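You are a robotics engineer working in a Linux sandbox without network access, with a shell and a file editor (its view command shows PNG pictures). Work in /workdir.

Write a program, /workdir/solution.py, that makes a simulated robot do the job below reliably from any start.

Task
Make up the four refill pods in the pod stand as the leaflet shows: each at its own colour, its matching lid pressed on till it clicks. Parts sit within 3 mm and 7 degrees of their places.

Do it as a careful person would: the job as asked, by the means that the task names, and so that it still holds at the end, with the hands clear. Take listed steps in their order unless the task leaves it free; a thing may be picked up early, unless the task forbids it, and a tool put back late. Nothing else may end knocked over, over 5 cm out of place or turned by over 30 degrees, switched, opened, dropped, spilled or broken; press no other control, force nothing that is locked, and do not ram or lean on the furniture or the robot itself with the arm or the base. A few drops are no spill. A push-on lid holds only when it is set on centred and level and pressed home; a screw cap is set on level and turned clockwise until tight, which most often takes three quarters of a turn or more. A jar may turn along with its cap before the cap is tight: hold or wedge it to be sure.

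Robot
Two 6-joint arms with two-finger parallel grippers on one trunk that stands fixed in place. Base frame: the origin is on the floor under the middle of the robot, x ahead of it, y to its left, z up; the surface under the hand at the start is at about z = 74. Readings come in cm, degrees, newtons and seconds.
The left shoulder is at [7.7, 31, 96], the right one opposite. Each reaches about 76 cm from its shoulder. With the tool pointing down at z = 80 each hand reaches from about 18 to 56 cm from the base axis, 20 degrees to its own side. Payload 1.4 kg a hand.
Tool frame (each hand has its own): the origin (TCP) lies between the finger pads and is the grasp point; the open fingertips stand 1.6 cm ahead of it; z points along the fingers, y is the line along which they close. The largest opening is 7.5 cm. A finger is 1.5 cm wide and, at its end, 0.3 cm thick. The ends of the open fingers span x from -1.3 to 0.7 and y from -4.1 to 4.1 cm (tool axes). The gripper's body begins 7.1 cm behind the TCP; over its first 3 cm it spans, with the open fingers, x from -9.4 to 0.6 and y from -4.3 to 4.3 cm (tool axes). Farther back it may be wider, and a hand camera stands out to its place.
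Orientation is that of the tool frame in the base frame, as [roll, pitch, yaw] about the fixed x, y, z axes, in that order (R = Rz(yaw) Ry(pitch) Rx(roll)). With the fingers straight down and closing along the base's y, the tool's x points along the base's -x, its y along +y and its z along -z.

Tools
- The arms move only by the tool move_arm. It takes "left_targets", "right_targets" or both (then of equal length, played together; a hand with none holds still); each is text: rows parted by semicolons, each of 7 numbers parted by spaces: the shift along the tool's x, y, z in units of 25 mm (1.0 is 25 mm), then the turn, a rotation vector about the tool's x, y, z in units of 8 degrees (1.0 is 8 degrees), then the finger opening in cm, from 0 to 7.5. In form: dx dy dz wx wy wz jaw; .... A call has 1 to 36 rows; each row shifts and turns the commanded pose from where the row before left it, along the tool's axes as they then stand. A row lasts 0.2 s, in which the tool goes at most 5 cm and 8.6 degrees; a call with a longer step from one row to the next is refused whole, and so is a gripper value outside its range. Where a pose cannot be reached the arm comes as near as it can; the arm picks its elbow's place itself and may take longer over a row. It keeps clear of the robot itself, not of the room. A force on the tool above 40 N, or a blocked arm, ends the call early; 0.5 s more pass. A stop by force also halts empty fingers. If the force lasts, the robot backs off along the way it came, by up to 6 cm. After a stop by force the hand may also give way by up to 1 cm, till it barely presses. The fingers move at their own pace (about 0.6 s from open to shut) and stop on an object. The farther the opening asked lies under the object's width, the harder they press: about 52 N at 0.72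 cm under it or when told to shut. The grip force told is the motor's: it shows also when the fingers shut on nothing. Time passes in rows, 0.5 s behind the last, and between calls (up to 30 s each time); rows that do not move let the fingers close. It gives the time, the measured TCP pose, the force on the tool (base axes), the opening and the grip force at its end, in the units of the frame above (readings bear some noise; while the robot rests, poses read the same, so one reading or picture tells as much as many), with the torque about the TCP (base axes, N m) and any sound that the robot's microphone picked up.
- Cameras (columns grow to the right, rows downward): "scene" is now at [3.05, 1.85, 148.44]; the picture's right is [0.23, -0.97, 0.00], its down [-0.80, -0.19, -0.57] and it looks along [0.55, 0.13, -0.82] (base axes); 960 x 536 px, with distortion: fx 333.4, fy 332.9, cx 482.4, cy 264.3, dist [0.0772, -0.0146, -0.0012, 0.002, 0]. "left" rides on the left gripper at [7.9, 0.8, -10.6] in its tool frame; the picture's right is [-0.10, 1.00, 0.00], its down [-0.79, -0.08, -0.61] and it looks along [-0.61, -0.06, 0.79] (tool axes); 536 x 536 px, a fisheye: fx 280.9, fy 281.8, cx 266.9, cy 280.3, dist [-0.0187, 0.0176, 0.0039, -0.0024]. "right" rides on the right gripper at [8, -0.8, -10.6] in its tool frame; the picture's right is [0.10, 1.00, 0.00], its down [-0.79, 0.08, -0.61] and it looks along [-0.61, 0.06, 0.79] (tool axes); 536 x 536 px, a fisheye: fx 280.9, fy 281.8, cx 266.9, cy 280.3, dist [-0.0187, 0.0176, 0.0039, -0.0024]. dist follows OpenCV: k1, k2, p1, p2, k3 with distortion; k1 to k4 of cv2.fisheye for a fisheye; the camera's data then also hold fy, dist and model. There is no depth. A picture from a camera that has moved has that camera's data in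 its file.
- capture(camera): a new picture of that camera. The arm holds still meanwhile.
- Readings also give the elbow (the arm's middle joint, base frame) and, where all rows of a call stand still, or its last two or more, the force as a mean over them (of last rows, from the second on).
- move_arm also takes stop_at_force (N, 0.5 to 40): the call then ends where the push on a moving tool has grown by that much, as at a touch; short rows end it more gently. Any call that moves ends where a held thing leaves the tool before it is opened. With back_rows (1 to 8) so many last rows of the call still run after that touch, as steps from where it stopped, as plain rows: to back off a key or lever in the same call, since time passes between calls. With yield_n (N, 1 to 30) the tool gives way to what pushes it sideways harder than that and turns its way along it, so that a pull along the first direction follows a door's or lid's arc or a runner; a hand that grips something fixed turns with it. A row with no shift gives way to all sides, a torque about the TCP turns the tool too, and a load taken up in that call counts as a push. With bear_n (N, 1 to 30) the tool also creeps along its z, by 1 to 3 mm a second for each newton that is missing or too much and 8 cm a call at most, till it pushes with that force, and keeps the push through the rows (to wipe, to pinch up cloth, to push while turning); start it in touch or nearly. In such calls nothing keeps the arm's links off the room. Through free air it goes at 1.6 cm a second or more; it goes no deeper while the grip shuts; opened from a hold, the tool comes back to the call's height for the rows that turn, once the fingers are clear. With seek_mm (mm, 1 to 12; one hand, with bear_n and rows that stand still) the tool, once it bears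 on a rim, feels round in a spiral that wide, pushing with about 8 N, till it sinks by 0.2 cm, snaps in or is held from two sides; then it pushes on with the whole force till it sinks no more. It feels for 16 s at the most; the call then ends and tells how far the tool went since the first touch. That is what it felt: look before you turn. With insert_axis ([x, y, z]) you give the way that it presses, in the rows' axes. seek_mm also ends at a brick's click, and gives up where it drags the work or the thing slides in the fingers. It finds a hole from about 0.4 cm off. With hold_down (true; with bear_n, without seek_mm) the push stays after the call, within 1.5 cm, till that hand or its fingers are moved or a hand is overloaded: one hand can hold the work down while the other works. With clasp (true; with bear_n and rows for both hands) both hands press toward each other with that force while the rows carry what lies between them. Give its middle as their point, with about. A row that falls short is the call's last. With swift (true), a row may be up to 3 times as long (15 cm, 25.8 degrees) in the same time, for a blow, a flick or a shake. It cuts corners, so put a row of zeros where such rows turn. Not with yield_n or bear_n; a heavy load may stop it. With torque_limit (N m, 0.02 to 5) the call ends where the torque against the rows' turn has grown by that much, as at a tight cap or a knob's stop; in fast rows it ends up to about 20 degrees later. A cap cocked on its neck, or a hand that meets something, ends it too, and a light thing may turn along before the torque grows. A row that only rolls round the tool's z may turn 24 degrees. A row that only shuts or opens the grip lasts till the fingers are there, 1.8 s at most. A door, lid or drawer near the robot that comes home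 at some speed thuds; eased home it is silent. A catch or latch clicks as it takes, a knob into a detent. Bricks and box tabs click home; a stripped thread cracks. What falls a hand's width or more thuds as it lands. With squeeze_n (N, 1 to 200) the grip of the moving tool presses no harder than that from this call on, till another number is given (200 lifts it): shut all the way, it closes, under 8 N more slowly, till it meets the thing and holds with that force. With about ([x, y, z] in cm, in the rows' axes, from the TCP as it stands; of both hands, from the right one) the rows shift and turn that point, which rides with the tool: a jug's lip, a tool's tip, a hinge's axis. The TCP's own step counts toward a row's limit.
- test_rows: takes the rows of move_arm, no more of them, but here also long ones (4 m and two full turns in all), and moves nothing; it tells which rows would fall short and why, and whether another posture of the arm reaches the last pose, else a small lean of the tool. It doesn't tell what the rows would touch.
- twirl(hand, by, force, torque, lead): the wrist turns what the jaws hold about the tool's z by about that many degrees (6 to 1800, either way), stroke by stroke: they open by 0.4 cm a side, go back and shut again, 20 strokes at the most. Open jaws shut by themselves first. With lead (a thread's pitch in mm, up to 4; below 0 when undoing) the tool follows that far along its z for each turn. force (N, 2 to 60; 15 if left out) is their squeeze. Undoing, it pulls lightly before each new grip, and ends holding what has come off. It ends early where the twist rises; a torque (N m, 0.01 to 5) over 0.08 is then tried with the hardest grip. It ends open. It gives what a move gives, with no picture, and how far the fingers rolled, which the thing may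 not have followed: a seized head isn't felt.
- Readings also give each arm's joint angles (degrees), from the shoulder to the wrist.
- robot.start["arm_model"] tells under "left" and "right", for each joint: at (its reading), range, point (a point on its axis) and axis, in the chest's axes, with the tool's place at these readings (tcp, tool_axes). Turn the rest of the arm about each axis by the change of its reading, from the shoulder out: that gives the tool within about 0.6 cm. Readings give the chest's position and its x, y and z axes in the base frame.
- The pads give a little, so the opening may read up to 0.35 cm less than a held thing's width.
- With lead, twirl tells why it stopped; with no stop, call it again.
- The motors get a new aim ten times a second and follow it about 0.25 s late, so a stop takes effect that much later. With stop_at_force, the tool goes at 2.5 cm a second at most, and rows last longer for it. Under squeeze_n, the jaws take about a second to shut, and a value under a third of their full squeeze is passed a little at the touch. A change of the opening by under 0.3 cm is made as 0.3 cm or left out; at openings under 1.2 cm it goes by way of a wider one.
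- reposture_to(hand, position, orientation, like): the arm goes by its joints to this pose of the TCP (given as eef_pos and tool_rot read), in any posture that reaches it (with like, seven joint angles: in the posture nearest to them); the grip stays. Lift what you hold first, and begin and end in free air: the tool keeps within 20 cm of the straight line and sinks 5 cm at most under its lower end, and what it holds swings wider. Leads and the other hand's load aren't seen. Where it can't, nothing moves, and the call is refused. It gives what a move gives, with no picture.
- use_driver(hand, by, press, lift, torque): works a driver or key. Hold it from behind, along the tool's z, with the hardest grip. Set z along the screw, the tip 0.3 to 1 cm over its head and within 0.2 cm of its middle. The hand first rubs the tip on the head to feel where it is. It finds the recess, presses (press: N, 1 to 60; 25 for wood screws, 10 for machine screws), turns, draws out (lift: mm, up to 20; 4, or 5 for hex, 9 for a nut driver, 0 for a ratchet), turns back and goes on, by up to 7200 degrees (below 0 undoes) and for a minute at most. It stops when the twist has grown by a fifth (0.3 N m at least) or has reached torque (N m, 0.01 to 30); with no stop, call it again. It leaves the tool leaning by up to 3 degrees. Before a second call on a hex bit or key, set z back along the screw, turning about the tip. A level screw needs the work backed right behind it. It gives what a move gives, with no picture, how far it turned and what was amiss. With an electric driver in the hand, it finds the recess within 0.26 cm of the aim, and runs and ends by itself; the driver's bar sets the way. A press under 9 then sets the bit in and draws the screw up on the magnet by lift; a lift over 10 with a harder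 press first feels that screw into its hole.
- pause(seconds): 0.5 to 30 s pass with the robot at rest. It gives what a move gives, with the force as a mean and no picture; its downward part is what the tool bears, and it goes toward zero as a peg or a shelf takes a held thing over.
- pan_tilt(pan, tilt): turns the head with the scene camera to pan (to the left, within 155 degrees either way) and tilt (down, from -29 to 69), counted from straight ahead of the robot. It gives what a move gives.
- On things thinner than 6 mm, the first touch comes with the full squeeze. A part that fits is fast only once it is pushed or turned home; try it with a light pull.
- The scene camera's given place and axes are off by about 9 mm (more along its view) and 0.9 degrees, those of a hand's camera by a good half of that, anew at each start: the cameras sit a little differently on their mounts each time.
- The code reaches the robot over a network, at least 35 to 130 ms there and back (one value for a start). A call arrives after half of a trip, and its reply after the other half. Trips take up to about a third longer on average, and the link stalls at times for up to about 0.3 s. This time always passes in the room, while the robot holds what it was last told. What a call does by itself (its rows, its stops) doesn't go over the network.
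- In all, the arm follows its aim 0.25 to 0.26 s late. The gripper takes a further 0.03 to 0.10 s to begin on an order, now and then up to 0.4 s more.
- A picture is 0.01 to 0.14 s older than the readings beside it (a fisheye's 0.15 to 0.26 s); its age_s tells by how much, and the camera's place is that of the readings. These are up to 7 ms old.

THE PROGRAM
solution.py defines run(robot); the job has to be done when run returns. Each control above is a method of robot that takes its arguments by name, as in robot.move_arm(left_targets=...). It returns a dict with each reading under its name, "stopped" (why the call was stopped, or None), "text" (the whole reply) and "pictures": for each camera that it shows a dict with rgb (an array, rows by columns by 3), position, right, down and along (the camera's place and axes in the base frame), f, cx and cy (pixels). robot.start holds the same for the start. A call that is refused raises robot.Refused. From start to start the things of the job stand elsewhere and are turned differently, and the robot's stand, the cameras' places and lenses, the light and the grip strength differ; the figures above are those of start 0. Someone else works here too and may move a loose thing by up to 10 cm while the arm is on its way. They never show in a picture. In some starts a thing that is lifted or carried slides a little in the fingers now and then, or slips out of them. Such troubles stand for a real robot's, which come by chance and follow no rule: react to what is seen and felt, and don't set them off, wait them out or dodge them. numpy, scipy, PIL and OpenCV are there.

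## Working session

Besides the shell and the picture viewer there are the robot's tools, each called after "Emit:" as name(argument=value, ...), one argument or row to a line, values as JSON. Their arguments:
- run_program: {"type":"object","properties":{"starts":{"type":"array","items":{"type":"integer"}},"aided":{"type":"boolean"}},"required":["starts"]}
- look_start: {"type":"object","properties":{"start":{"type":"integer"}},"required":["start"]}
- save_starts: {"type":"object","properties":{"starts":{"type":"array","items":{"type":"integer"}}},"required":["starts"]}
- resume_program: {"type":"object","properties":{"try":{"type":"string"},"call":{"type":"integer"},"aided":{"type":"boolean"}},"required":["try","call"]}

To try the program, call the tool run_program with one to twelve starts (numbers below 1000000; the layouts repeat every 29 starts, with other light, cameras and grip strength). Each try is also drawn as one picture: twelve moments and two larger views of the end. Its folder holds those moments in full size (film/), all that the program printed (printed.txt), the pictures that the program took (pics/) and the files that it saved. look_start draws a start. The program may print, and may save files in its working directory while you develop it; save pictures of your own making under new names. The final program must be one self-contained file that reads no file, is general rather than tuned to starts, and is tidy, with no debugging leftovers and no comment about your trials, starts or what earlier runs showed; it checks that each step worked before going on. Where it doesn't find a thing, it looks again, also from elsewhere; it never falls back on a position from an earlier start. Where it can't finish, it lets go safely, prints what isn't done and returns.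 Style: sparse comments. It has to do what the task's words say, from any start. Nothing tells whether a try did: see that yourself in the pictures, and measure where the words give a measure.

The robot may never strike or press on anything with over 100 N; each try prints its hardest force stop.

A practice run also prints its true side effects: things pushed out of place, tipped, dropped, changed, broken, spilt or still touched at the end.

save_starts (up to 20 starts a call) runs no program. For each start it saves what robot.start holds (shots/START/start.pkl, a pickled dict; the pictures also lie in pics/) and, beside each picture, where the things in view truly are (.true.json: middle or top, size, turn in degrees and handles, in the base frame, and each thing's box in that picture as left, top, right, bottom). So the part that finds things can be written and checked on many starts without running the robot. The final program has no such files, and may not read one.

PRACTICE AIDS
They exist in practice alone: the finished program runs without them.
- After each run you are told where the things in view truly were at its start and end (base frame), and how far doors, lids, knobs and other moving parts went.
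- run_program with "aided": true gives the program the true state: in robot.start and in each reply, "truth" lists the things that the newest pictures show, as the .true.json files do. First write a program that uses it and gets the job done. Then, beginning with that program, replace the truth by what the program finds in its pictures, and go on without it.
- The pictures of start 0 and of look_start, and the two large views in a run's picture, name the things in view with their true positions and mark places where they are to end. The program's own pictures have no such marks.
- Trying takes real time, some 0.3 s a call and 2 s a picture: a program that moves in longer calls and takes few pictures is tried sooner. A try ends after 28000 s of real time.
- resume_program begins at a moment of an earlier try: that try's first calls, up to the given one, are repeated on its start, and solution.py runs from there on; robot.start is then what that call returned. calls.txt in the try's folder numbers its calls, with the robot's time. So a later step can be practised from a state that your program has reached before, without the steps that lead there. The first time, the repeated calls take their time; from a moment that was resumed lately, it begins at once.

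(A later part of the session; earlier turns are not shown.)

View /workdir/tmp/a.png

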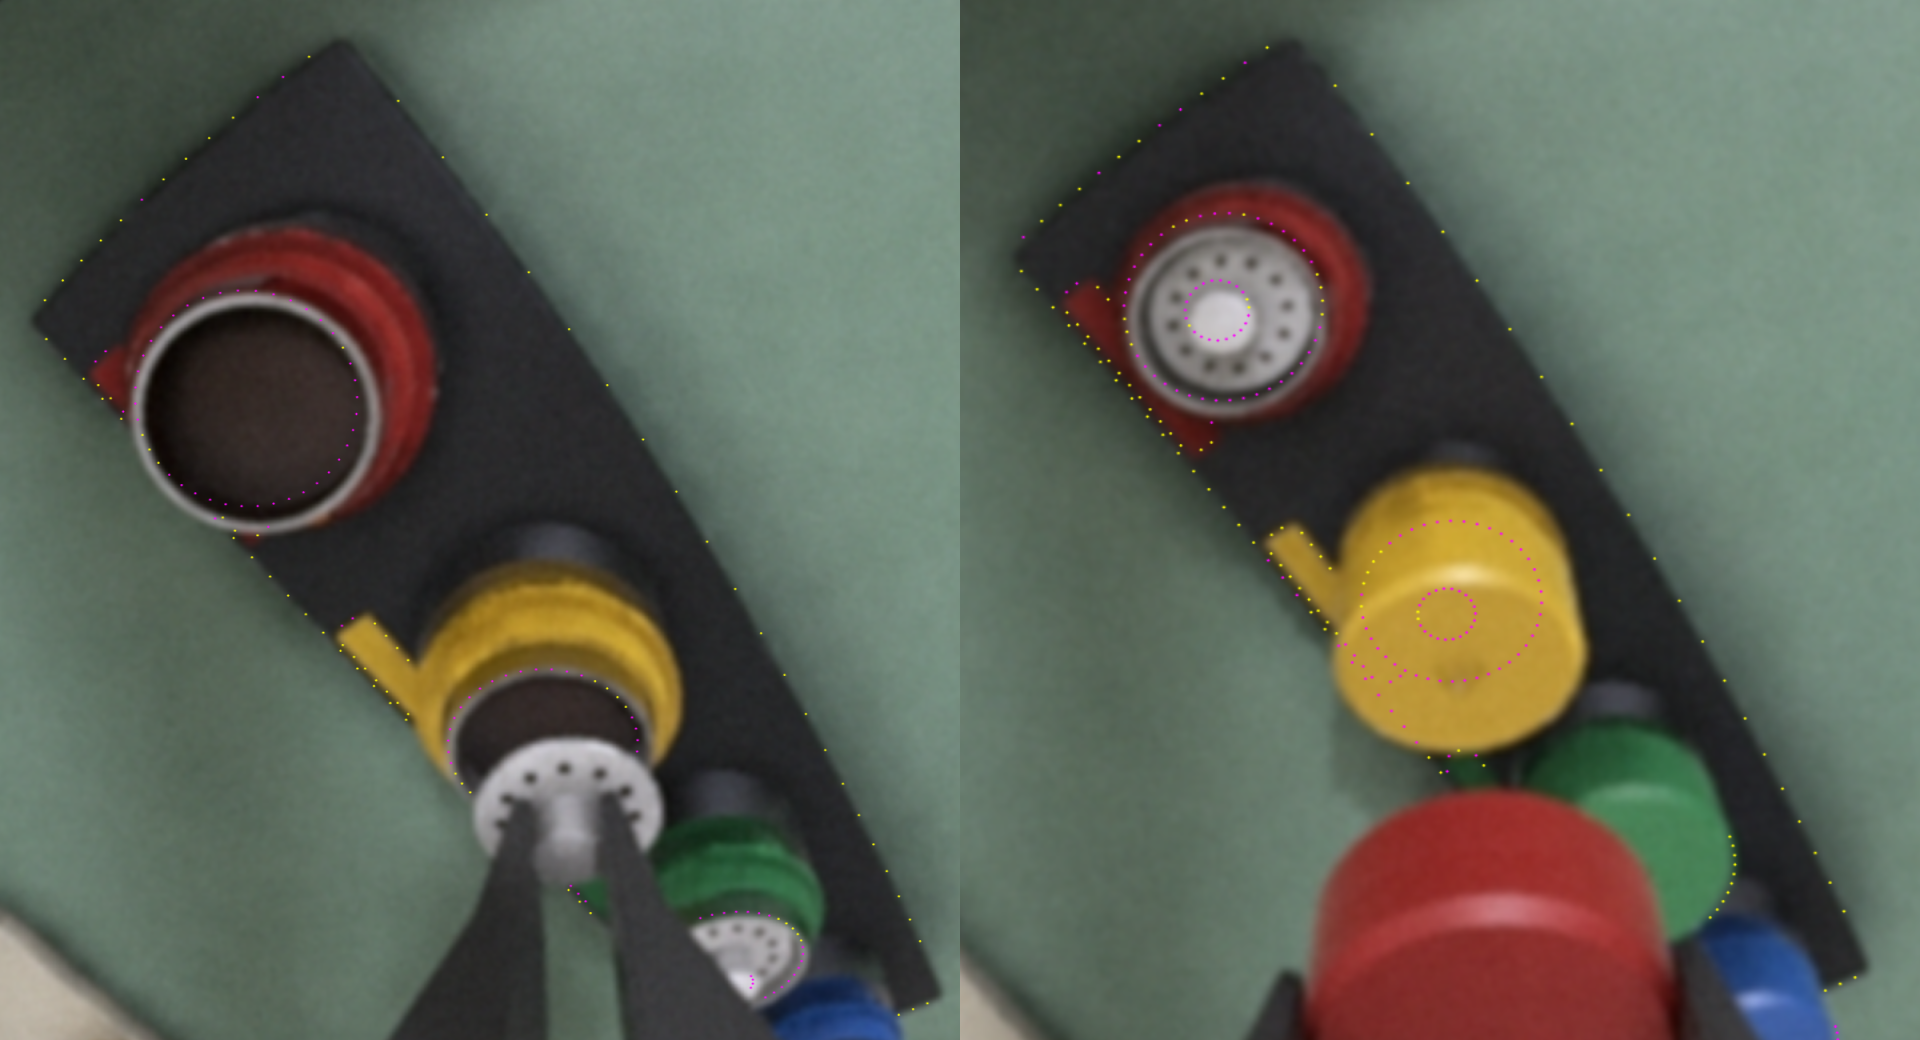

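```bash
cd /workdir && wc -l src/*.py && cat src/c_job.py
```

```text
  600 src/a_vision.py
  162 src/b_arm.py
  512 src/c_job.py
  151 src/z_dev.py
 1425 total


KINDS = ('cup', 'basket', 'disc', 'lid')
GRIP = np.array([-0.1, 0.0, 1.15])  # the point between the pads that a held part's axis runs through
TIP = np.array([0.58, 0.0, 1.6])  # the lowest corner of the fingertips
WIDTH = {'cup': 5.05, 'basket': 3.7, 'disc': 1.14, 'lid': 5.05}
TIP_HEIGHT = {'cup': 2.05, 'basket': 2.9, 'disc': 0.42, 'lid': 1.2}  # of the fingertips above the foot
SEAT_Z = {'cup': 76.03, 'basket': 76.32, 'disc': 79.48, 'lid': 78.88}
ENTRY_Z = {'cup': 77.6, 'basket': 79.55, 'disc': 80.1, 'lid': 80.1}
TIP_FLOOR_Z = {'cup': 77.75, 'basket': 79.72, 'disc': 79.6, 'lid': 77.75}
SQUEEZE = 15
PARK = {'left': np.array([29.0, 42.0, 95.0]), 'right': np.array([29.0, -30.0, 95.0])}


class Trouble(Exception):
    """A step did not work; the hand is clear of things and the step may be tried afresh."""


def grasp_pose(part, yaw, tilt):
    rot = tool(yaw, tilt)
    point = part.world(UP * TIP_HEIGHT[part.kind]) + UP * (rot @ (GRIP - TIP))[2]
    return point - rot @ GRIP, rot


def raised(pose, height):
    return pose[0] + UP * height, pose[1]


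def apart(pose, other):
    return np.linalg.norm(pose[0] - other[0]), np.linalg.norm(turn_of(pose[1] @ other[1].T))


def clearance(pose, opening, things):
    """The least gap between a hand, with its camera, and the things."""
    fingers = Fingers(*pose, opening)
    outlines = [fingers.outline(side)[[7, 0, 1, 2, 3, 4, 5]] for side in (-1, 1)]
    points = np.vstack([np.linspace(a, b, 5) for outline in outlines for a, b in zip(outline, outline[1:])])
    points = fingers.world(np.vstack([points, [8.2, 0, -11.0]]))
    room = np.r_[np.zeros(len(points) - 1), 2.6]
    return min([np.min(thing.gap(points) - room) for thing in things], default=9.0)


class Job:
    def __init__(self, robot):
        self.arms = [Arm(robot, 'left'), Arm(robot, 'right')]
        self.active = self.arms[0]
        self.stand = None
        self.pods = {colour: [] for colour in COLOURS}
        self.closed = set()
        self.loose = []
        self.shunned = []  # things that stand for places where no part should be set down
        self.lost_at = None

    # Seeing

    def things(self):
        return ([self.stand] if self.stand else []) + self.loose

    def look(self, arm):
        view = arm.look()
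        self.furnish(view, arm)
        return view

    def furnish(self, view, arm):
        view.held = arm.held and arm.held.placed(*arm.pose())
        view.occluders = self.things() + [view.held] * bool(arm.held)

    def see_parts(self, arm, centre, span):
        """Looks at the loose parts around a place, and returns those that it finds."""
        view = self.look(arm)
        found = view.find_parts(centre, span)
        if found:
            view.occluders = [thing for thing in view.occluders if thing not in self.loose] + found
            view.fit(found, (2.5, 1.5, 1.5))
            arm.learn(view)
        trace('parts', arm, view, found)
        found = [part for part in found if part.match > 0.55]
        self.loose = found + [old for old in self.loose if not any(
            flat_distance(old.pos, new.pos) < 3 or new.colour and str(new) == str(old) for new in found)]
        return found

    def stand_fits(self, view, centre):
        """Ever wider attempts to fit the stand, until one is good."""
        fits = []
        if self.stand:
            guess = Stand(self.stand.pos, self.stand.yaw(), self.pods)
            guess.slack[[0, 1, 5]] = 0.4, 0.4, 1.5 * DEG
            for span, reaches in ((0, (6,)), (1.0, ()), (2.5, (9, 7, 5))):
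                fits.append(view.match_stand(guess, span, reaches, known=True))
                if fits[-1][0].match > 0.78:
                    break
        if not any(stand.match > 0.65 for stand, _ in fits):
            place, yaw = view.find_stand(centre, 22)
            fits += [view.match_stand(Stand(place + along * heading(yaw), yaw + half, self.pods), 2.5, (12, 9, 7, 5))
                     for half in (0, np.pi) for along in (0, -4, 4, -8, 8)]
        return fits

    def see_stand(self, arm):
        """Looks at the stand and returns the view, or None where the stand isn't found."""
        stand, view = max(self.stand_fits(self.look(arm), arm.pose()[0]), key=lambda fit: fit[0].match)
        trace('stand', arm, view, [stand])
        if stand.match < 0.55:
            return None
        self.stand = stand
        arm.learn(view)
        self.furnish(view, arm)
        return view

    def see_held(self, arm, view):
        """Measures how the part lies in the hand; it may have slid since it was taken."""
        fits = []
        for slid in (False, True):
            self.furnish(view, arm)
            part = view.held.doubt(0.4, 0.4, 6 * DEG) if slid else view.held.doubt(0.06, 0.06, 0.7 * DEG)
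            if slid:
                view.slide(part, lattice(0.9, 0.06) @ view.rot.T)
            if part.kind == 'disc':
                view.spin_disc(part, lattice(0.15, 0.05) @ view.rot.T)
            view.fit([part], (6, 4) * slid + (3, 2, 1.5, 1.5), camera=False)
            trace('held', arm, view, [part])
            fits.append(part)
            if part.match > 0.8:
                break
        part = fits[-1] if fits[-1].match > fits[0].match + 0.15 else fits[0]
        if part.match > 0.5:
            arm.held = part.relative_to(*arm.pose())
        self.furnish(view, arm)

    def pod(self, view, colour):
        """The parts of a pod as things of their own in a view."""
        parts = [part.placed(self.stand.pos, self.stand.rot) for part in self.pods[colour]]
        for part in parts[:-1]:
            part.filled = True
        view.occluders = [self.stand.without(colour)] + parts + self.loose + [view.held] * bool(view.held)
        return parts

    def seat(self, kind, colour):
        parts = self.pods[colour]
        place = self.stand.hole(colour) if kind == 'cup' else self.stand.world(parts[kind == 'disc'].pos)
        return Part(kind, colour if kind in ('cup', 'lid') else None, [place[0], place[1], SEAT_Z[kind]], seated=True)

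    def see_seat(self, view, colour):
        """Measures where the cup, and the basket in it, sit in the play of their hole."""
        parts = [part.doubt(0.06, 0.02, 0) for part in self.pod(view, colour)[:2]]
        view.fit(parts, (3, 2, 1.5, 1.5), camera=False)
        trace('pod', None, view, parts)
        for k, part in enumerate(parts):
            if part.match > 0.65 and part.seen > 14 and flat_distance(part.pos, self.stand.hole(colour)) < 0.3:
                self.pods[colour][k] = part.relative_to(self.stand.pos, self.stand.rot)

    def sits(self, view, colour):
        """Whether the last part of a pod is seen in its seat."""
        part = self.pod(view, colour)[-1].doubt(0.1, 0.1, 2 * DEG)
        seat = part.pos
        if part.kind == 'disc':
            view.spin_disc(part, lattice(0.2, 0.05))
        view.fit([part], (3, 2, 1.5, 1.5), camera=False)
        trace('pod', None, view, [part])
        if not view.confirms(part) or part.lean() > 6 * DEG or abs(part.pos[2] - seat[2]) > (0.5 if part.kind == 'lid' else 0.25):
            return False
        part = Part(part.kind, part.colour, [part.pos[0], part.pos[1], seat[2]], seated=True)
        self.pods[colour][-1] = part.relative_to(self.stand.pos, self.stand.rot)
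        return True

    def survey(self, arm, x, y):
        """Brings a camera over a place; a held part stays upright."""
        place = np.array([x, y, 93.0])
        self.use(arm)
        yaw = arm.bearing(place)
        rot = self.carrying(arm, place, yaw)[1] if arm.held else tool(yaw, 12 * DEG)
        while not arm.reaches(place, rot) and flat_distance(place, arm.points[0]) > 34:
            place = place - heading(yaw)
        self.travel(arm, (place, rot))
        return place + 3 * heading(yaw)

    def find_stand(self, arm):
        spots = [(41, 14), (36, 26), (36, 0), (48, 14), (30, 14), (44, 36), (40, -14)]
        for x, y in ([self.stand.pos[:2] - [4, 0]] if self.stand else []) + spots:
            self.survey(arm, x, y)
            if self.see_stand(arm):
                return
        raise Trouble('the stand is not to be seen')

    def find(self, kind, colour):
        """The known loose parts of a kind; where there are none, it looks all over the table."""
        spots = [(44, 48), (44, -19)][::1 if kind in ('cup', 'basket') else -1]
        spots += [(42, 24), (40, 2), (44, -36), (42, 62), (30, -20), (30, 20), (30, 48), (52, 12)]
        while True:
            known = [part for part in self.loose if part.kind == kind and part.colour in (None, colour)]
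            if not self.lost_at and (known or not spots):
                return known
            spot, self.lost_at = self.lost_at or spots.pop(0), None
            arm = self.nearest_arms(spot)[0]
            self.see_parts(arm, self.survey(arm, *spot), 20)

    # Moving

    def nearest_arms(self, place):
        return sorted(self.arms, key=lambda arm: flat_distance(place, arm.points[0]))

    def use(self, arm):
        if arm is not self.active:
            self.park(self.active)
        self.active = arm

    def park(self, arm):
        self.travel(arm, (PARK[arm.side], tool(0, 0)))

    def move(self, arm, *poses, pace=3.0):
        """Moves a hand and notices when its part has slipped out."""
        arm.move(*poses, pace=pace)
        if arm.held and arm.opening < WIDTH[arm.held.kind] - 0.8:
            part, arm.held, self.lost_at = arm.held, None, tuple(arm.pose()[0][:2])
            arm.move((arm.pose()[0] + 4 * UP, None))
            arm.jaw = OPEN
            raise Trouble(f'the {part} slipped out of the hand')

    def travel(self, arm, goal):
        """Goes to a pose by a way that is clear of everything on the table."""
        for _ in range(2):
            start, poses = arm.pose(), []
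            if flat_distance(start[0], goal[0]) > 1.5:
                way = np.linspace(start[0], goal[0], 20) * [1, 1, 0]
                hang = max(1.8, start[0][2] - arm.held.placed(*start).pos[2] if arm.held else 0)
                level = hang + 1.0 + max([TRAY_Z + 3.8] + [thing.top() for thing in self.things() if thing.gap(way).min() < 12])
                poses = [raised(pose, level - pose[0][2]) for pose in (start, goal) if pose[0][2] < level - 0.3]
            self.move(arm, *poses, goal)
            if apart(arm.pose(), goal)[0] < 0.8:
                return
        raise Trouble(f'the {arm.side} hand did not get to its place')

    def settle(self, arm, pos, across, height=0.15):
        """Works off what the soft joints fall short by, and tells whether the hand got down to the place."""
        for _ in range(5):
            miss = arm.pose()[0] - pos
            if np.hypot(*miss[:2]) < across and abs(miss[2]) < height or arm.load() > 6 or miss[2] > 1.0:
                break
            self.move(arm, (arm.offset_aim(pos), None), pace=1.0)
        trace('settle', arm, pos)
        return arm.pose()[0][2] - pos[2] < max(0.3, height)

    def back_off(self, arm, why):
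        self.move(arm, (arm.pose()[0] + 4 * UP, None), pace=1.5)
        raise Trouble(why)

    # Planning

    def best_yaw(self, arm, part, tilt):
        """The cost and the heading of the best grasp of a part where it is, or None."""
        things = [thing for thing in self.loose if flat_distance(thing.pos, part.pos) > 1.5] + [self.stand]
        for colour in COLOURS:
            if flat_distance(self.stand.hole(colour), part.pos) < 1.5:
                things[-1] = self.stand.without(colour)
        far = flat_distance(part.pos, arm.points[0]) > 45 and tilt > 25 * DEG
        options = []
        for swing in (0, -15, 15, -30, 30, -45, 45, -60, 60, -80, 80)[:7 if far else 11]:
            yaw = arm.bearing(part.pos) + swing * DEG
            gap = clearance(grasp_pose(part, yaw, tilt), WIDTH[part.kind] + 1.4, things)
            options.append((abs(swing) / 60 + 6 * max(0.0, 0.9 - gap), yaw))
        for cost, yaw in sorted(options):
            pose = grasp_pose(part, yaw, tilt)
            if arm.reaches(*raised(pose, max(3.0, 85.0 - pose[0][2]))) and arm.reaches(*pose):
                return cost, yaw
        return None

    def plan(self, arm, part, goal, steepest=45 * DEG):
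        """The tilt and the heading with which an arm can take a part and set it down at a goal."""
        reach = max(flat_distance(place, arm.points[0]) for place in (part.pos, goal.pos))
        plans = []
        for tilt in np.arange(8 * DEG, steepest, 4 * DEG):
            if reach < 47 + 27 * np.sin(tilt) and len(plans) < 2:
                take = self.best_yaw(arm, part, tilt)
                put = take and self.best_yaw(arm, goal, tilt)
                if put:
                    plans.append((take[0] + put[0] + tilt / (12 * DEG), tilt, take[1]))
        return min(plans)[1:] if plans else None

    def free_spots(self, kind):
        """Stand-ins for a part at places on the bare table that both arms reach, the handiest first."""
        spots = lattice(24, 2.0) + [36, 0, TABLE_Z]
        spots = spots[(spots[:, 0] > 27) & np.all([thing.gap(spots) > 6 for thing in self.things() + self.shunned], 0)]
        spots = sorted(spots, key=lambda spot: max(flat_distance(spot, arm.points[0]) for arm in self.arms) + abs(spot[0] - 33))
        return [Part(kind, None, spot) for spot in spots[:30]]

    def held_tilt(self, arm):
        axis = arm.held.rot[:, 2]
        return np.arctan2(-axis[0], -axis[2])

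    def carrying(self, arm, foot, yaw):
        """The hand's pose that has its part upright with its foot at a place."""
        rot = tool(yaw, self.held_tilt(arm))
        rot = turn(np.cross(rot @ arm.held.rot[:, 2], UP)) @ rot
        return foot - rot @ arm.held.pos, rot

    # Handling

    def take(self, arm, part, tilt, yaw):
        kind = part.kind
        self.use(arm)
        arm.jaw = WIDTH[kind] + 1.4
        lift = part.height - TIP_HEIGHT[kind] + 2.0
        for _ in range(3):
            self.travel(arm, raised(grasp_pose(part, yaw, tilt), lift))
            self.loose.remove(part)
            part = next((new for new in self.see_parts(arm, part.pos, 12)
                         if str(new) == str(part) and flat_distance(new.pos, part.pos) < 2.5), None)
            if part is None:
                raise Trouble(f'a {kind} has left its place')
            pose = grasp_pose(part, yaw, tilt)
            distance, angle = apart(raised(pose, lift), arm.pose())
            if distance < 1.0 and angle < 2 * DEG:
                break
        arm.move(raised(pose, lift - 1.5), raised(pose, 0.5), pace=1.0)
        if self.settle(arm, pose[0] + 0.5 * UP, 0.3, 0.5):
            arm.move((pose[0], None), pace=1.0)
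        if not self.settle(arm, pose[0], 0.12):
            self.back_off(arm, f'the fingers did not get round the {part}')
        reply = arm.grip(0.0, squeeze_n=SQUEEZE)
        trace('grip', arm, reply)
        if abs(arm.opening - WIDTH[kind] + 0.1) > 0.45:
            arm.grip(WIDTH[kind] + 1.4)
            self.back_off(arm, f'the grasp of the {part} missed')
        self.loose.remove(part)
        if part.pos[2] > TABLE_Z + 0.2:
            self.shunned.append(part)
        arm.held = part.relative_to(*arm.pose())
        arm.held.seated = False
        arm.held.pos[1] -= arm.held.world(UP * TIP_HEIGHT[kind])[1]

    def release(self, arm):
        kind, arm.held = arm.held.kind, None
        arm.grip(WIDTH[kind] + (0.7 if kind == 'disc' else 1.2))
        arm.move((arm.pose()[0] + 3.7 * UP, None), pace=1.5)

    def set_down(self, arm):
        """Sets the held part down on a free spot of the table."""
        for _ in range(4):
            options = ((spot, self.best_yaw(arm, spot, self.held_tilt(arm))) for spot in self.free_spots(arm.held.kind))
            spot, (_, yaw) = next((option for option in options if option[1]), (None, (0, 0)))
            if spot is None:
                break
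            self.travel(arm, self.carrying(arm, spot.pos + 5 * UP, yaw))
            view = self.look(arm)
            self.see_held(arm, view)
            if view.share('table', lattice(3.5, 0.25) + spot.pos) < 0.9:
                self.shunned.append(spot)
                continue
            pose = self.carrying(arm, spot.pos, yaw)
            self.move(arm, raised(pose, 0.8), pace=1.5)
            self.move(arm, (pose[0] - 0.05 * UP, None), pace=0.5)
            trace('settle', arm, pose[0])
            self.loose.append(Part(arm.held.kind, arm.held.colour, spot.pos))
            return self.release(arm)
        raise Trouble('there is no free spot on the table')

    def insert(self, arm, colour):
        kind = arm.held.kind

        def at(z):
            return self.carrying(arm, self.seat(kind, colour).pos * [1, 1, 0] + UP * z, grasp[1])

        hover = ENTRY_Z[kind] + (1.5 if kind == 'lid' else 1.0)
        grasp, planned_for = None, None
        for _ in range(5):
            if grasp is None or flat_distance(planned_for, self.stand.hole(colour)) > 2.5:
                planned_for = self.stand.hole(colour)
                grasp = self.best_yaw(arm, self.seat(kind, colour), self.held_tilt(arm))
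                if grasp is None:
                    return self.set_down(arm)
            self.travel(arm, at(hover))
            view = self.see_stand(arm)
            if view is None:
                self.find_stand(arm)
                continue
            self.see_held(arm, view)
            if self.pods[colour]:
                self.see_seat(view, colour)
            distance, angle = apart(at(hover), arm.pose())
            if distance < 0.8 and angle < 3 * DEG:
                break
        else:
            raise Trouble(f'the {arm.held} could not be lined up')
        arm.clicked = False
        entry, down = at(ENTRY_Z[kind] + 0.25), at(SEAT_Z[kind])
        down = raised(down, max(0.0, TIP_FLOOR_Z[kind] - (down[0] + down[1] @ TIP)[2]))
        self.move(arm, entry, pace=1.0)
        self.settle(arm, entry[0], 0.1 if kind == 'cup' else 0.06, 0.25)
        for goal in np.linspace(entry[0], down[0], int((entry[0] - down[0])[2] / 1.1) + 2)[1:]:
            self.move(arm, (goal, None), pace=0.6)
            if not self.settle(arm, goal, 0.3, 0.25):
                self.back_off(arm, f'the {arm.held} did not go in')
        self.release(arm)
        self.pods[colour].append(self.seat(kind, colour).relative_to(self.stand.pos, self.stand.rot))
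        if not self.check(arm, colour):
            self.pods[colour].pop()
            self.lost_at = tuple(self.stand.hole(colour)[:2])
            raise Trouble(f'the {kind} does not sit right')
        if arm.clicked and kind == 'lid':
            self.close(colour)

    def check(self, arm, colour):
        """Whether the last part of a pod sits right, seen from here or else from higher up."""
        for _ in range(2):
            view = self.see_stand(arm)
            if view and self.sits(view, colour):
                return True
            pos, rot = arm.pose()
            arm.jaw = OPEN
            self.travel(arm, (pos + 3 * UP + 2 * rot[:, 1] - 2 * heading(arm.bearing(pos)), rot))
        return False

    def press(self, colour):
        """Presses a lid with the shut fingertips until it clicks."""
        lid = self.seat('lid', colour)
        arm, (tilt, yaw) = next(((arm, plan) for arm in [self.active] + self.arms
                                 for plan in [self.plan(arm, lid, lid)] if plan), (None, (0, 0)))
        if arm is None:
            raise Trouble('the lid is out of reach')
        self.use(arm)
        rot = arm.pose()[1]
        if flat_distance(arm.pose()[0], lid.pos) > 1.5:
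            rot = tool(yaw, tilt)
            self.travel(arm, raised(grasp_pose(lid, yaw, tilt), 3.7))
            if not self.check(arm, colour):
                raise Trouble('the lid does not sit right')
            return
        touch = lid.world(UP * lid.height) - rot @ TIP
        arm.grip(0.0)
        arm.move((touch + 0.4 * UP, None), pace=1.0)
        self.settle(arm, touch + 0.4 * UP, 0.12, 0.3)
        arm.clicked, depth = False, 0.0
        while not arm.clicked and arm.load() < 32 and arm.force[2] < 35 and depth < 4.5:
            step = 0.9 if depth == 0 else 0.4 if arm.load() < 22 else 0.2
            depth += step
            stopped = arm.move((arm.pose()[0] - step * UP, None), pace=0.3)['stopped']
            trace('settle', arm, touch)
            if stopped:
                break
        arm.move((arm.pose()[0] + (depth + 2.5) * UP, None), pace=1.5)
        if not arm.clicked:
            raise Trouble('the lid did not click')
        self.close(colour)

    def close(self, colour):
        self.closed.add(colour)
        self.pods[colour][-1] = self.seat('lid', colour).relative_to(self.stand.pos, self.stand.rot)

    def fetch(self, kind, colour):
        """Takes a part for a pod; where no arm can bring it there alone, it goes to a spot between the arms."""
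        parts = self.find(kind, colour)
        if not parts:
            raise Trouble(f'no {kind} is to be seen')
        trace('checkpoint', None, self)
        seat = self.seat(kind, colour)
        arms, steepest = self.nearest_arms(seat.pos), 45 * DEG
        least = self.plan(arms[0], seat, seat)
        if least is None:
            raise Trouble('the pod is out of reach')
        if kind in ('disc', 'lid'):
            steepest = max(21 * DEG, least[0] + 5 * DEG)
        for arm in arms:
            for part in sorted(parts, key=lambda part: -flat_distance(part.pos, arm.points[0])):
                plan = self.plan(arm, part, seat, steepest)
                if plan:
                    trace('plan', arm, part, colour, plan)
                    return self.take(arm, part, *plan)
        part = min(parts, key=lambda part: flat_distance(part.pos, seat.pos))
        arm = self.nearest_arms(part.pos)[0]
        for spot in self.free_spots(kind)[:8]:
            plan = self.plan(arm, part, spot)
            if plan:
                trace('plan', arm, part, spot.pos, plan)
                self.take(arm, part, *plan)
                return self.set_down(arm)
        raise Trouble(f'the {part} is out of reach')

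    def done(self, kind, colour):
        return colour in self.closed if kind == 'lid' else len(self.pods[colour]) > KINDS.index(kind)

    def complete(self, kind, colour):
        """Does one step of the leaflet for one pod, trying afresh after each trouble."""
        troubles = 0
        for _ in range(24):
            if self.done(kind, colour) or troubles > 5:
                break
            try:
                if len(self.pods[colour]) == len(KINDS):
                    self.press(colour)
                elif self.active.held:
                    self.insert(self.active, colour)
                else:
                    self.fetch(kind, colour)
            except Trouble as trouble:
                print(f'{colour} pod: {trouble}')
                trace('trouble', None, trouble)
                troubles += 1 + 2 * str(trouble).endswith('to be seen')
        if self.active.held:
            self.set_down(self.active)

    def work(self):
        if not self.stand:
            self.find_stand(self.active)
        for step, kind in enumerate(KINDS):
            for colour in sorted(COLOURS, key=lambda c: -flat_distance(self.stand.hole(c), self.arms[0].points[0])):
                if len(self.pods[colour]) >= step:
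                    self.complete(kind, colour)
        self.park(self.active)
        print('closed:', sorted(self.closed))


def run(robot):
    Job(robot).work()
```

```bash
cd /workdir && cat src/b_arm.py && cat src/z_dev.py && cat mk.sh && cat off.py
```

```text
def tool(yaw, tilt):
    """Fingers down, leaning by tilt toward the heading yaw; the camera is on the near side."""
    return turn(UP * yaw) @ turn([0, np.pi - tilt, 0])


def camera_axes(picture):
    return Rotation.from_matrix(np.array([picture['right'], picture['down'], picture['along']]).T).as_matrix()


class Arm:
    """Moves a hand in true coordinates. The errors of its readings are learnt from its pictures."""
    JOINTS = [0, 1, 3, 4, 5, 6]

    def __init__(self, robot, side):
        self.robot, self.side = robot, side
        model = robot.start['arm_model'][side]
        chest, axes = np.array(robot.start['chest position']), np.array(robot.start['chest axes'])
        self.at = np.array(model['at'])[self.JOINTS] * DEG
        self.limits = np.array(model['range'])[self.JOINTS].T * DEG
        self.points = np.array(model['point'])[self.JOINTS] @ axes + chest
        self.axes = unit(np.array(model['axis'])[self.JOINTS] @ axes)
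        self.tip = model['tcp'] @ axes + chest, Rotation.from_matrix((model['tool_axes'] @ axes).T).as_matrix()
        # Joint offsets, sag of three joints, shift of the base, turn of the camera's mount.
        self.errors = np.zeros(15)
        self.errors_cov = np.diag(np.r_[np.array([1.5, 1.5, 1.5, 3, 3, 3, 0.5, 0.5, 0.5]) * DEG,
                                        [0.7] * 3, [0.4 * DEG] * 3] ** 2)
        self.rest = np.zeros(3), np.eye(3)
        self.note(robot.start)
        self.jaw, self.held, self.clicked, self.idle = OPEN, None, False, 0.0
        picture = robot.start['pictures'][side]
        self.given_lens = (picture['position'] - self.read_pos) @ self.read_rot, self.read_rot.T @ camera_axes(picture)
        self.lens, self.lens_fits, self.tone = self.given_lens, [], None
        self.find_lens(picture)

    def note(self, reply):
        self.read_pos = np.array(reply[self.side + '_eef_pos'])
        self.read_rot = Rotation.from_euler('xyz', reply[self.side + '_tool_rot'], degrees=True).as_matrix()
        self.q = np.array(reply[self.side + '_joint angles'])[self.JOINTS] * DEG
        self.opening = reply[self.side + '_grip_width']
        self.force = np.array(reply[self.side + '_wrist_force'])

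    def load(self):
        """How much harder the hand is pushed up than it was in free air, at its last look."""
        return self.force[2] - self.idle

    def find_lens(self, picture):
        """Finds how the camera sits on the hand from the outline of the open fingers."""
        fingers = Fingers(self.read_pos, self.read_rot, self.opening)
        view = View(picture, self.given_lens, fingers, np.eye(6), self.tone)
        view.slide(fingers, lattice(1.44, 0.12, 3))
        view.fit([fingers], (4, 3, 2, 1.5, 1.5), camera=False)
        self.tone = view.tone
        if fingers.match > 0.72:
            self.lens_fits.append(np.r_[fingers.local(view.pos), turn_of(fingers.rot.T @ self.read_rot)])
            mean = np.median(self.lens_fits, 0)
            self.lens = mean[:3], turn(mean[3:]) @ self.given_lens[1]

    def forward(self, q):
        rot, shift, points, axes = np.eye(3), np.zeros(3), [], []
        for point, axis, angle in zip(self.points, self.axes, q - self.at):
            points.append(rot @ point + shift)
            axes.append(rot @ axis)
            rot = rot @ turn(axis * angle)
            shift = points[-1] - rot @ point
        pos = rot @ self.tip[0] + shift
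        return pos, rot @ self.tip[1], np.hstack([np.cross(axes, pos - np.array(points)), axes]).T

    def inverse(self, pos, rot, margin=0.0):
        """Joint angles for a read pose, and whether they reach it that far inside their limits."""
        q, weight = self.at, np.array([1, 1, 1, 20, 20, 20])
        for _ in range(25):
            now_pos, now_rot, jac = self.forward(q)
            miss = weight * np.r_[pos - now_pos, turn_of(rot @ now_rot.T)]
            if np.linalg.norm(miss) < 0.05:
                return q, True
            jac = jac * weight[:, None]
            step = np.linalg.solve(jac.T @ jac + 0.3 * np.eye(6), jac.T @ miss)
            q = np.clip(q + step * min(1, 0.5 / np.abs(step).max()), self.limits[0] + margin, self.limits[1] - margin)
        return q, False

    def deviation(self, q):
        """Shift and turn from the read to the true pose, and how they depend on the errors."""
        pos, rot, jac = self.forward(q)
        lever = jac[2, 1:4] / 30
        true_pos, true_rot, _ = self.forward(q + self.errors[:6] + np.r_[0, self.errors[6:9] * lever, 0, 0])
        return (true_pos - pos + self.errors[9:12] + self.rest[0],
                self.rest[1] @ true_rot @ turn(self.errors[12:]) @ rot.T,
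                np.hstack([jac, jac[:, 1:4] * lever, block_diag(np.eye(3), rot)]))

    def pose(self):
        shift, spin, _ = self.deviation(self.q)
        return self.read_pos + shift, spin @ self.read_rot

    def as_read(self, pos, rot, rounds=2):
        shift, spin, _ = self.deviation(self.q)
        for _ in range(rounds):
            shift, spin, _ = self.deviation(self.inverse(pos - shift, spin.T @ rot)[0])
        return pos - shift, spin.T @ rot

    def bearing(self, pos):
        return np.arctan2(pos[1] - self.points[0, 1], pos[0] - self.points[0, 0])

    def reaches(self, pos, rot):
        farther = pos + 1.3 * heading(self.bearing(pos))
        q, ok = self.inverse(*self.as_read(farther, rot, 1), margin=5 * DEG)
        return ok and np.linalg.svd(self.forward(q)[2][:3, :3], compute_uv=False)[-1] > 2.0

    def send(self, rows, **options):
        text = ';'.join(' '.join(f'{value:.5f}' for value in (*row, self.jaw)) for row in rows)
        reply = self.robot.move_arm(**{self.side + '_targets': text}, **options)
        self.note(reply)
        self.clicked |= any('snap' in line or 'click' in line for line in reply['text'].splitlines() if 'heard' in line)
        return reply

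    def move(self, *poses, pace=3.0, **options):
        """Goes in straight lines through true poses, by pace cm a row; no rotation given, none is made."""
        rows, last_pos, last_rot = [], self.read_pos, self.read_rot
        for pos, rot in poses:
            pos, rot = (pos - self.deviation(self.q)[0], last_rot) if rot is None else self.as_read(pos, rot)
            shift, spin = (pos - last_pos) @ last_rot, turn_of(last_rot.T @ rot)
            count = int(max(np.linalg.norm(shift) / pace, np.linalg.norm(spin) / (7 * DEG))) + 1
            rows += [np.r_[shift @ turn(spin * k / count) / 2.5, spin / (8 * DEG)] / count for k in range(count)]
            last_pos, last_rot = pos, rot
        rows.append(np.zeros(6))
        for first in range(0, len(rows), 36):
            reply = self.send(rows[first:first + 36], **options)
            if reply['stopped']:
                break
        return reply

    def offset_aim(self, pos):
        """Where to aim a small correction: the shoulder sticks in it, so a stretched arm goes too far out and up."""
        out = heading(self.bearing(pos))
        stretch = np.clip(flat_distance(pos, self.points[0]) / 20 - 1.6, 0, 1)
        return pos - np.clip((pos - self.pose()[0]) @ out, -0.3, 0.3) * stretch / (1 + 0.6 * stretch) * (0.6 * out + 0.9 * UP)

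    def grip(self, jaw, **options):
        self.jaw = jaw
        return self.send([np.zeros(6)] * 2, **options)

    def look(self):
        picture = self.robot.capture(camera=self.side)['pictures'][self.side]
        self.read_rot = camera_axes(picture) @ self.given_lens[1].T
        self.read_pos = picture['position'] - self.read_rot @ self.given_lens[0]
        if len(self.lens_fits) < 5 and self.opening > OPEN - 0.1:
            self.find_lens(picture)
        self.rest, self.idle = (np.zeros(3), np.eye(3)), self.force[2]
        basis = self.deviation(self.q)[2]
        cov = basis @ self.errors_cov @ basis.T + np.diag([0.06] * 3 + [0.2 * DEG] * 3) ** 2
        view = View(picture, self.lens, Fingers(*self.pose(), self.opening), cov, self.tone)
        self.tone = view.tone
        return view

    def learn(self, view):
        """Takes over the pose that a fitted view has found for the hand."""
        gain = self.errors_cov @ self.deviation(self.q)[2].T @ np.linalg.inv(view.cov)
        self.errors = self.errors + gain @ view.moved
        self.errors_cov = self.errors_cov - gain @ (view.cov - view.moved_cov) @ gain.T
        pos, rot = self.pose()
        self.rest = view.world(view.pivot) - pos, view.rot @ self.lens[1].T @ rot.T


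# ---------------------------------------------------------------- development hooks
import pickle as _pickle, time as _time, traceback as _tb, os as _os
np.set_printoptions(suppress=True, precision=2, linewidth=200)


def log(*a):
    with open('debug.txt', 'a') as f:
        print(*[round(float(x), 2) if isinstance(x, (float, np.floating)) else x for x in a], file=f)


class Recorder:
    def __init__(self, robot):
        self._r, self.start, self.Refused, self.n, self.rec, self.truth = robot, robot.start, robot.Refused, 0, [], robot.start.get('truth')
        global REC
        REC = self

    def __getattr__(self, name):
        def call(**k):
            self.n += 1
            r = getattr(self._r, name)(**k)
            s = dict(r)
            if r.get('pictures'):
                s['pictures'] = {c: {a: b for a, b in p.items() if a != 'rgb'} for c, p in r['pictures'].items()}
            self.rec.append((name, k, s))
            if r.get('truth'):
                self.truth = r['truth']
            if name != 'capture':
                extra = [l for l in r['text'].split('\n') if l and not l.startswith(('left_', 'right_', 'time', 'chest', 'head', 'left joints', 'right joints', 'truth'))]
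                if extra:
                    log('   #%d' % self.n, extra)
            return r
        return call

    def save(self):
        _pickle.dump(dict(start=dict(self.start), rec=self.rec, states=self.states), open('rec.pkl', 'wb'))


def overlay(view, bodies, sc=2):
    im = cv2.resize(np.clip(view.rgb[..., ::-1] * 120, 0, 255).astype(np.uint8), None, fx=sc, fy=sc, interpolation=cv2.INTER_CUBIC)
    for b in bodies:
        P, g, m, f, t = view.measure(b, 1.5)
        for u, ok in zip(view.project(P), f & (np.abs(m) < .9)):
            cv2.circle(im, tuple(np.round(((u + .5) * sc - .5) * 16).astype(int)), 12, (0, 255, 255) if ok else (255, 0, 255), -1, cv2.LINE_AA, 4)
    return im


NAMES = {'cup': 'pod cup', 'lid': 'pod lid', 'basket': 'coffee basket', 'disc': 'spreader disc', 'stand': 'pod stand'}


def true_of(b):
    T = [t for t in (REC.truth or []) if t['name'] == NAMES[b.kind]]
    if not T:
        return ''
    t = min(T, key=lambda t: flat_distance(t['centre'], b.pos))
    return 'TRUE %s %s tilt %s' % (t['centre'][:2], t['foot_top_z'], t['tilt']) + (' yaw %s' % t['yaw'] if b.kind == 'stand' else '')


def trace(what, arm, *a):
    n = '#%d' % REC.n
    if what in ('parts', 'stand', 'held', 'pod'):
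        view, bodies = a
        if what == 'parts':
            log(n, what, arm.side, 'moved', view.moved[:3], view.moved[3:] / DEG, '|', '; '.join('%s %.1f %.1f %.2f m%.2f' % (b, *b.pos, b.match) for b in bodies))
        elif what == 'stand':
            b = bodies[0]
            log(n, what, b.pos, b.yaw() / DEG, 'm', b.match, b.seen, 'moved', view.moved[:3], view.moved[3:] / DEG)
        else:
            for b in bodies:
                log(n, what, str(b), b.pos, 'lean', b.rot[:2, 2] / DEG, 'm', b.match, b.seen, 'moved', b.moved[:3], true_of(b))
        key = REC.n
        if getattr(REC, 'key', None) != key:
            REC.key, REC.bodies = key, []
        REC.bodies += bodies
        cv2.imwrite('v%03d.jpg' % key, overlay(view, REC.bodies)[:760], [cv2.IMWRITE_JPEG_QUALITY, 85])
    elif what == 'checkpoint':
        _pickle.dump(freeze(a[0], {}), open('ck%03d.pkl' % (REC.n + REC.base), 'wb'))
    elif what == 'settle':
        log(n, what, arm.pose()[0] - a[0], 'F', arm.force, 'w', arm.opening)
    elif what == 'grip':
        log(n, what, arm.opening, a[0][arm.side + '_finger_force'])
    elif what == 'plan':
        log('\n' + n, 'PLAN', arm.side, str(a[0]), a[0].pos, '->', a[1], 'tilt', a[2][0] / DEG, 'swing', (a[2][1] - arm.bearing(a[0].pos)) / DEG, 't', REC.rec[-1][2].get('time'))
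    else:
        log(n, what.upper(), *a)


def freeze(o, memo):
    if isinstance(o, (Job, Arm, Body)):
        if id(o) not in memo:
            memo[id(o)] = d = {'__c': type(o).__name__}
            d.update({k: freeze(v, memo) for k, v in vars(o).items() if k != 'robot'})
        return memo[id(o)]
    if isinstance(o, dict):
        return {k: freeze(v, memo) for k, v in o.items()}
    return type(o)(freeze(v, memo) for v in o) if isinstance(o, (list, tuple)) else o


def thaw(o, memo, robot):
    if isinstance(o, dict) and '__c' in o:
        if id(o) not in memo:
            memo[id(o)] = x = object.__new__(globals()[o['__c']])
            x.__dict__.update({k: thaw(v, memo, robot) for k, v in o.items() if k != '__c'})
            if o['__c'] in ('Job', 'Arm'):
                x.robot = robot
        return memo[id(o)]
    if isinstance(o, dict):
        return {k: thaw(v, memo, robot) for k, v in o.items()}
    return type(o)(thaw(v, memo, robot) for v in o) if isinstance(o, (list, tuple)) else o


_look = Job.look


def _look_hook(self, arm):
    REC.states[REC.n + 1] = freeze(self, {}), arm.side
    return _look(self, arm)


Job.look = _look_hook


def _run(robot):
    robot.states = {}
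    robot.base = 0
    if RESUME:
        robot.base = int(RESUME[-7:-4])
        job = thaw(_pickle.load(open(RESUME, 'rb')), {}, robot)
        for k, v in NEW_FIELDS.items():
            job.__dict__.setdefault(k, v)
        job.work()
    else:
        Job(robot).work()


NEW_FIELDS = {}
RESUME = ''


def run(robot):
    rec = Recorder(robot)
    t0 = _time.time()
    try:
        _run(rec)
    except Exception:
        log(_tb.format_exc())
        print(_tb.format_exc()[-600:])
    finally:
        rec.save()
        log('calls', rec.n, 'wall', _time.time() - t0, 'cpu', _time.process_time())
#!/bin/sh
# mk.sh [checkpoint] : dev build
cat src/a_vision.py src/b_arm.py src/c_job.py src/z_dev.py > solution.py
[ -n "$1" ] && echo "RESUME = '/workdir/$1'" >> solution.py
exit 0
"""Offline access to recorded states: for r in Run(name): job,arm = r.at(n)."""
import sys,os,pickle,glob,cv2,numpy as np
_src=open('/workdir/solution.py').read().split("\nRESUME = '/")[0]
exec(compile(_src,'/workdir/solution.py','exec'),globals())
Job.look=_look
LOG=[]
def log(*a): LOG.append(' '.join(str(round(float(x),2)) if isinstance(x,(float,np.floating)) else str(x) for x in a))
class Run:
    def __init__(s,name):
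        s.d=d=glob.glob('/workdir/runs/'+name+'*')[0]; s.name=os.path.basename(d); L=pickle.load(open(d+'/rec.pkl','rb')); s.rec=L['rec']; s.states=L['states']; s.start=L['start']
        pics=sorted([p for p in glob.glob(d+'/pics/*.png') if not os.path.basename(p).startswith('000')],key=lambda p:int(os.path.basename(p).split('_')[0]))
        caps=[i+1 for i,r in enumerate(s.rec) if r[2].get('pictures')]; s.pic=dict(zip(caps,pics[len(pics)-len(caps):]))
        s.lines={}
        for l in open(d+'/debug.txt'):
            if l.startswith('#'): s.lines.setdefault(int(l[1:].split()[0]),[]).append(l)
    def having(s,word): return [n for n in s.states if n in s.pic and any(word in l for l in s.lines.get(n,[]))]
    def at(s,n):
        global REC
        s.n=n; s.base=0; s.truth=s.rec[n-1][2].get('truth'); REC=s
        st,side=s.states[n]; job=thaw(st,{},s)
        for k,v in NEW_FIELDS.items(): job.__dict__.setdefault(k,v)
        return job,job.arms[side=='right']
    def capture(s,camera):
        r=dict(s.rec[s.n-1][2]); r['pictures']={c:dict(p,rgb=cv2.imread(s.pic[s.n])[...,::-1].copy()) for c,p in r['pictures'].items()}; return r
    def true(s,kind,pos):
        T=[t for t in s.truth or [] if t['name']==NAMES[kind]]
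        if T:
            t=min(T,key=lambda t:np.linalg.norm(np.array(t['centre'])-pos))
            if np.linalg.norm(np.array(t['centre'])-pos)<3: return t
def runs(*names): return [Run(os.path.basename(d)) for n in names for d in sorted(glob.glob('/workdir/runs/'+n+'*'))]
os.makedirs('/workdir/tmp/rp',exist_ok=True); os.chdir('/workdir/tmp/rp')
```

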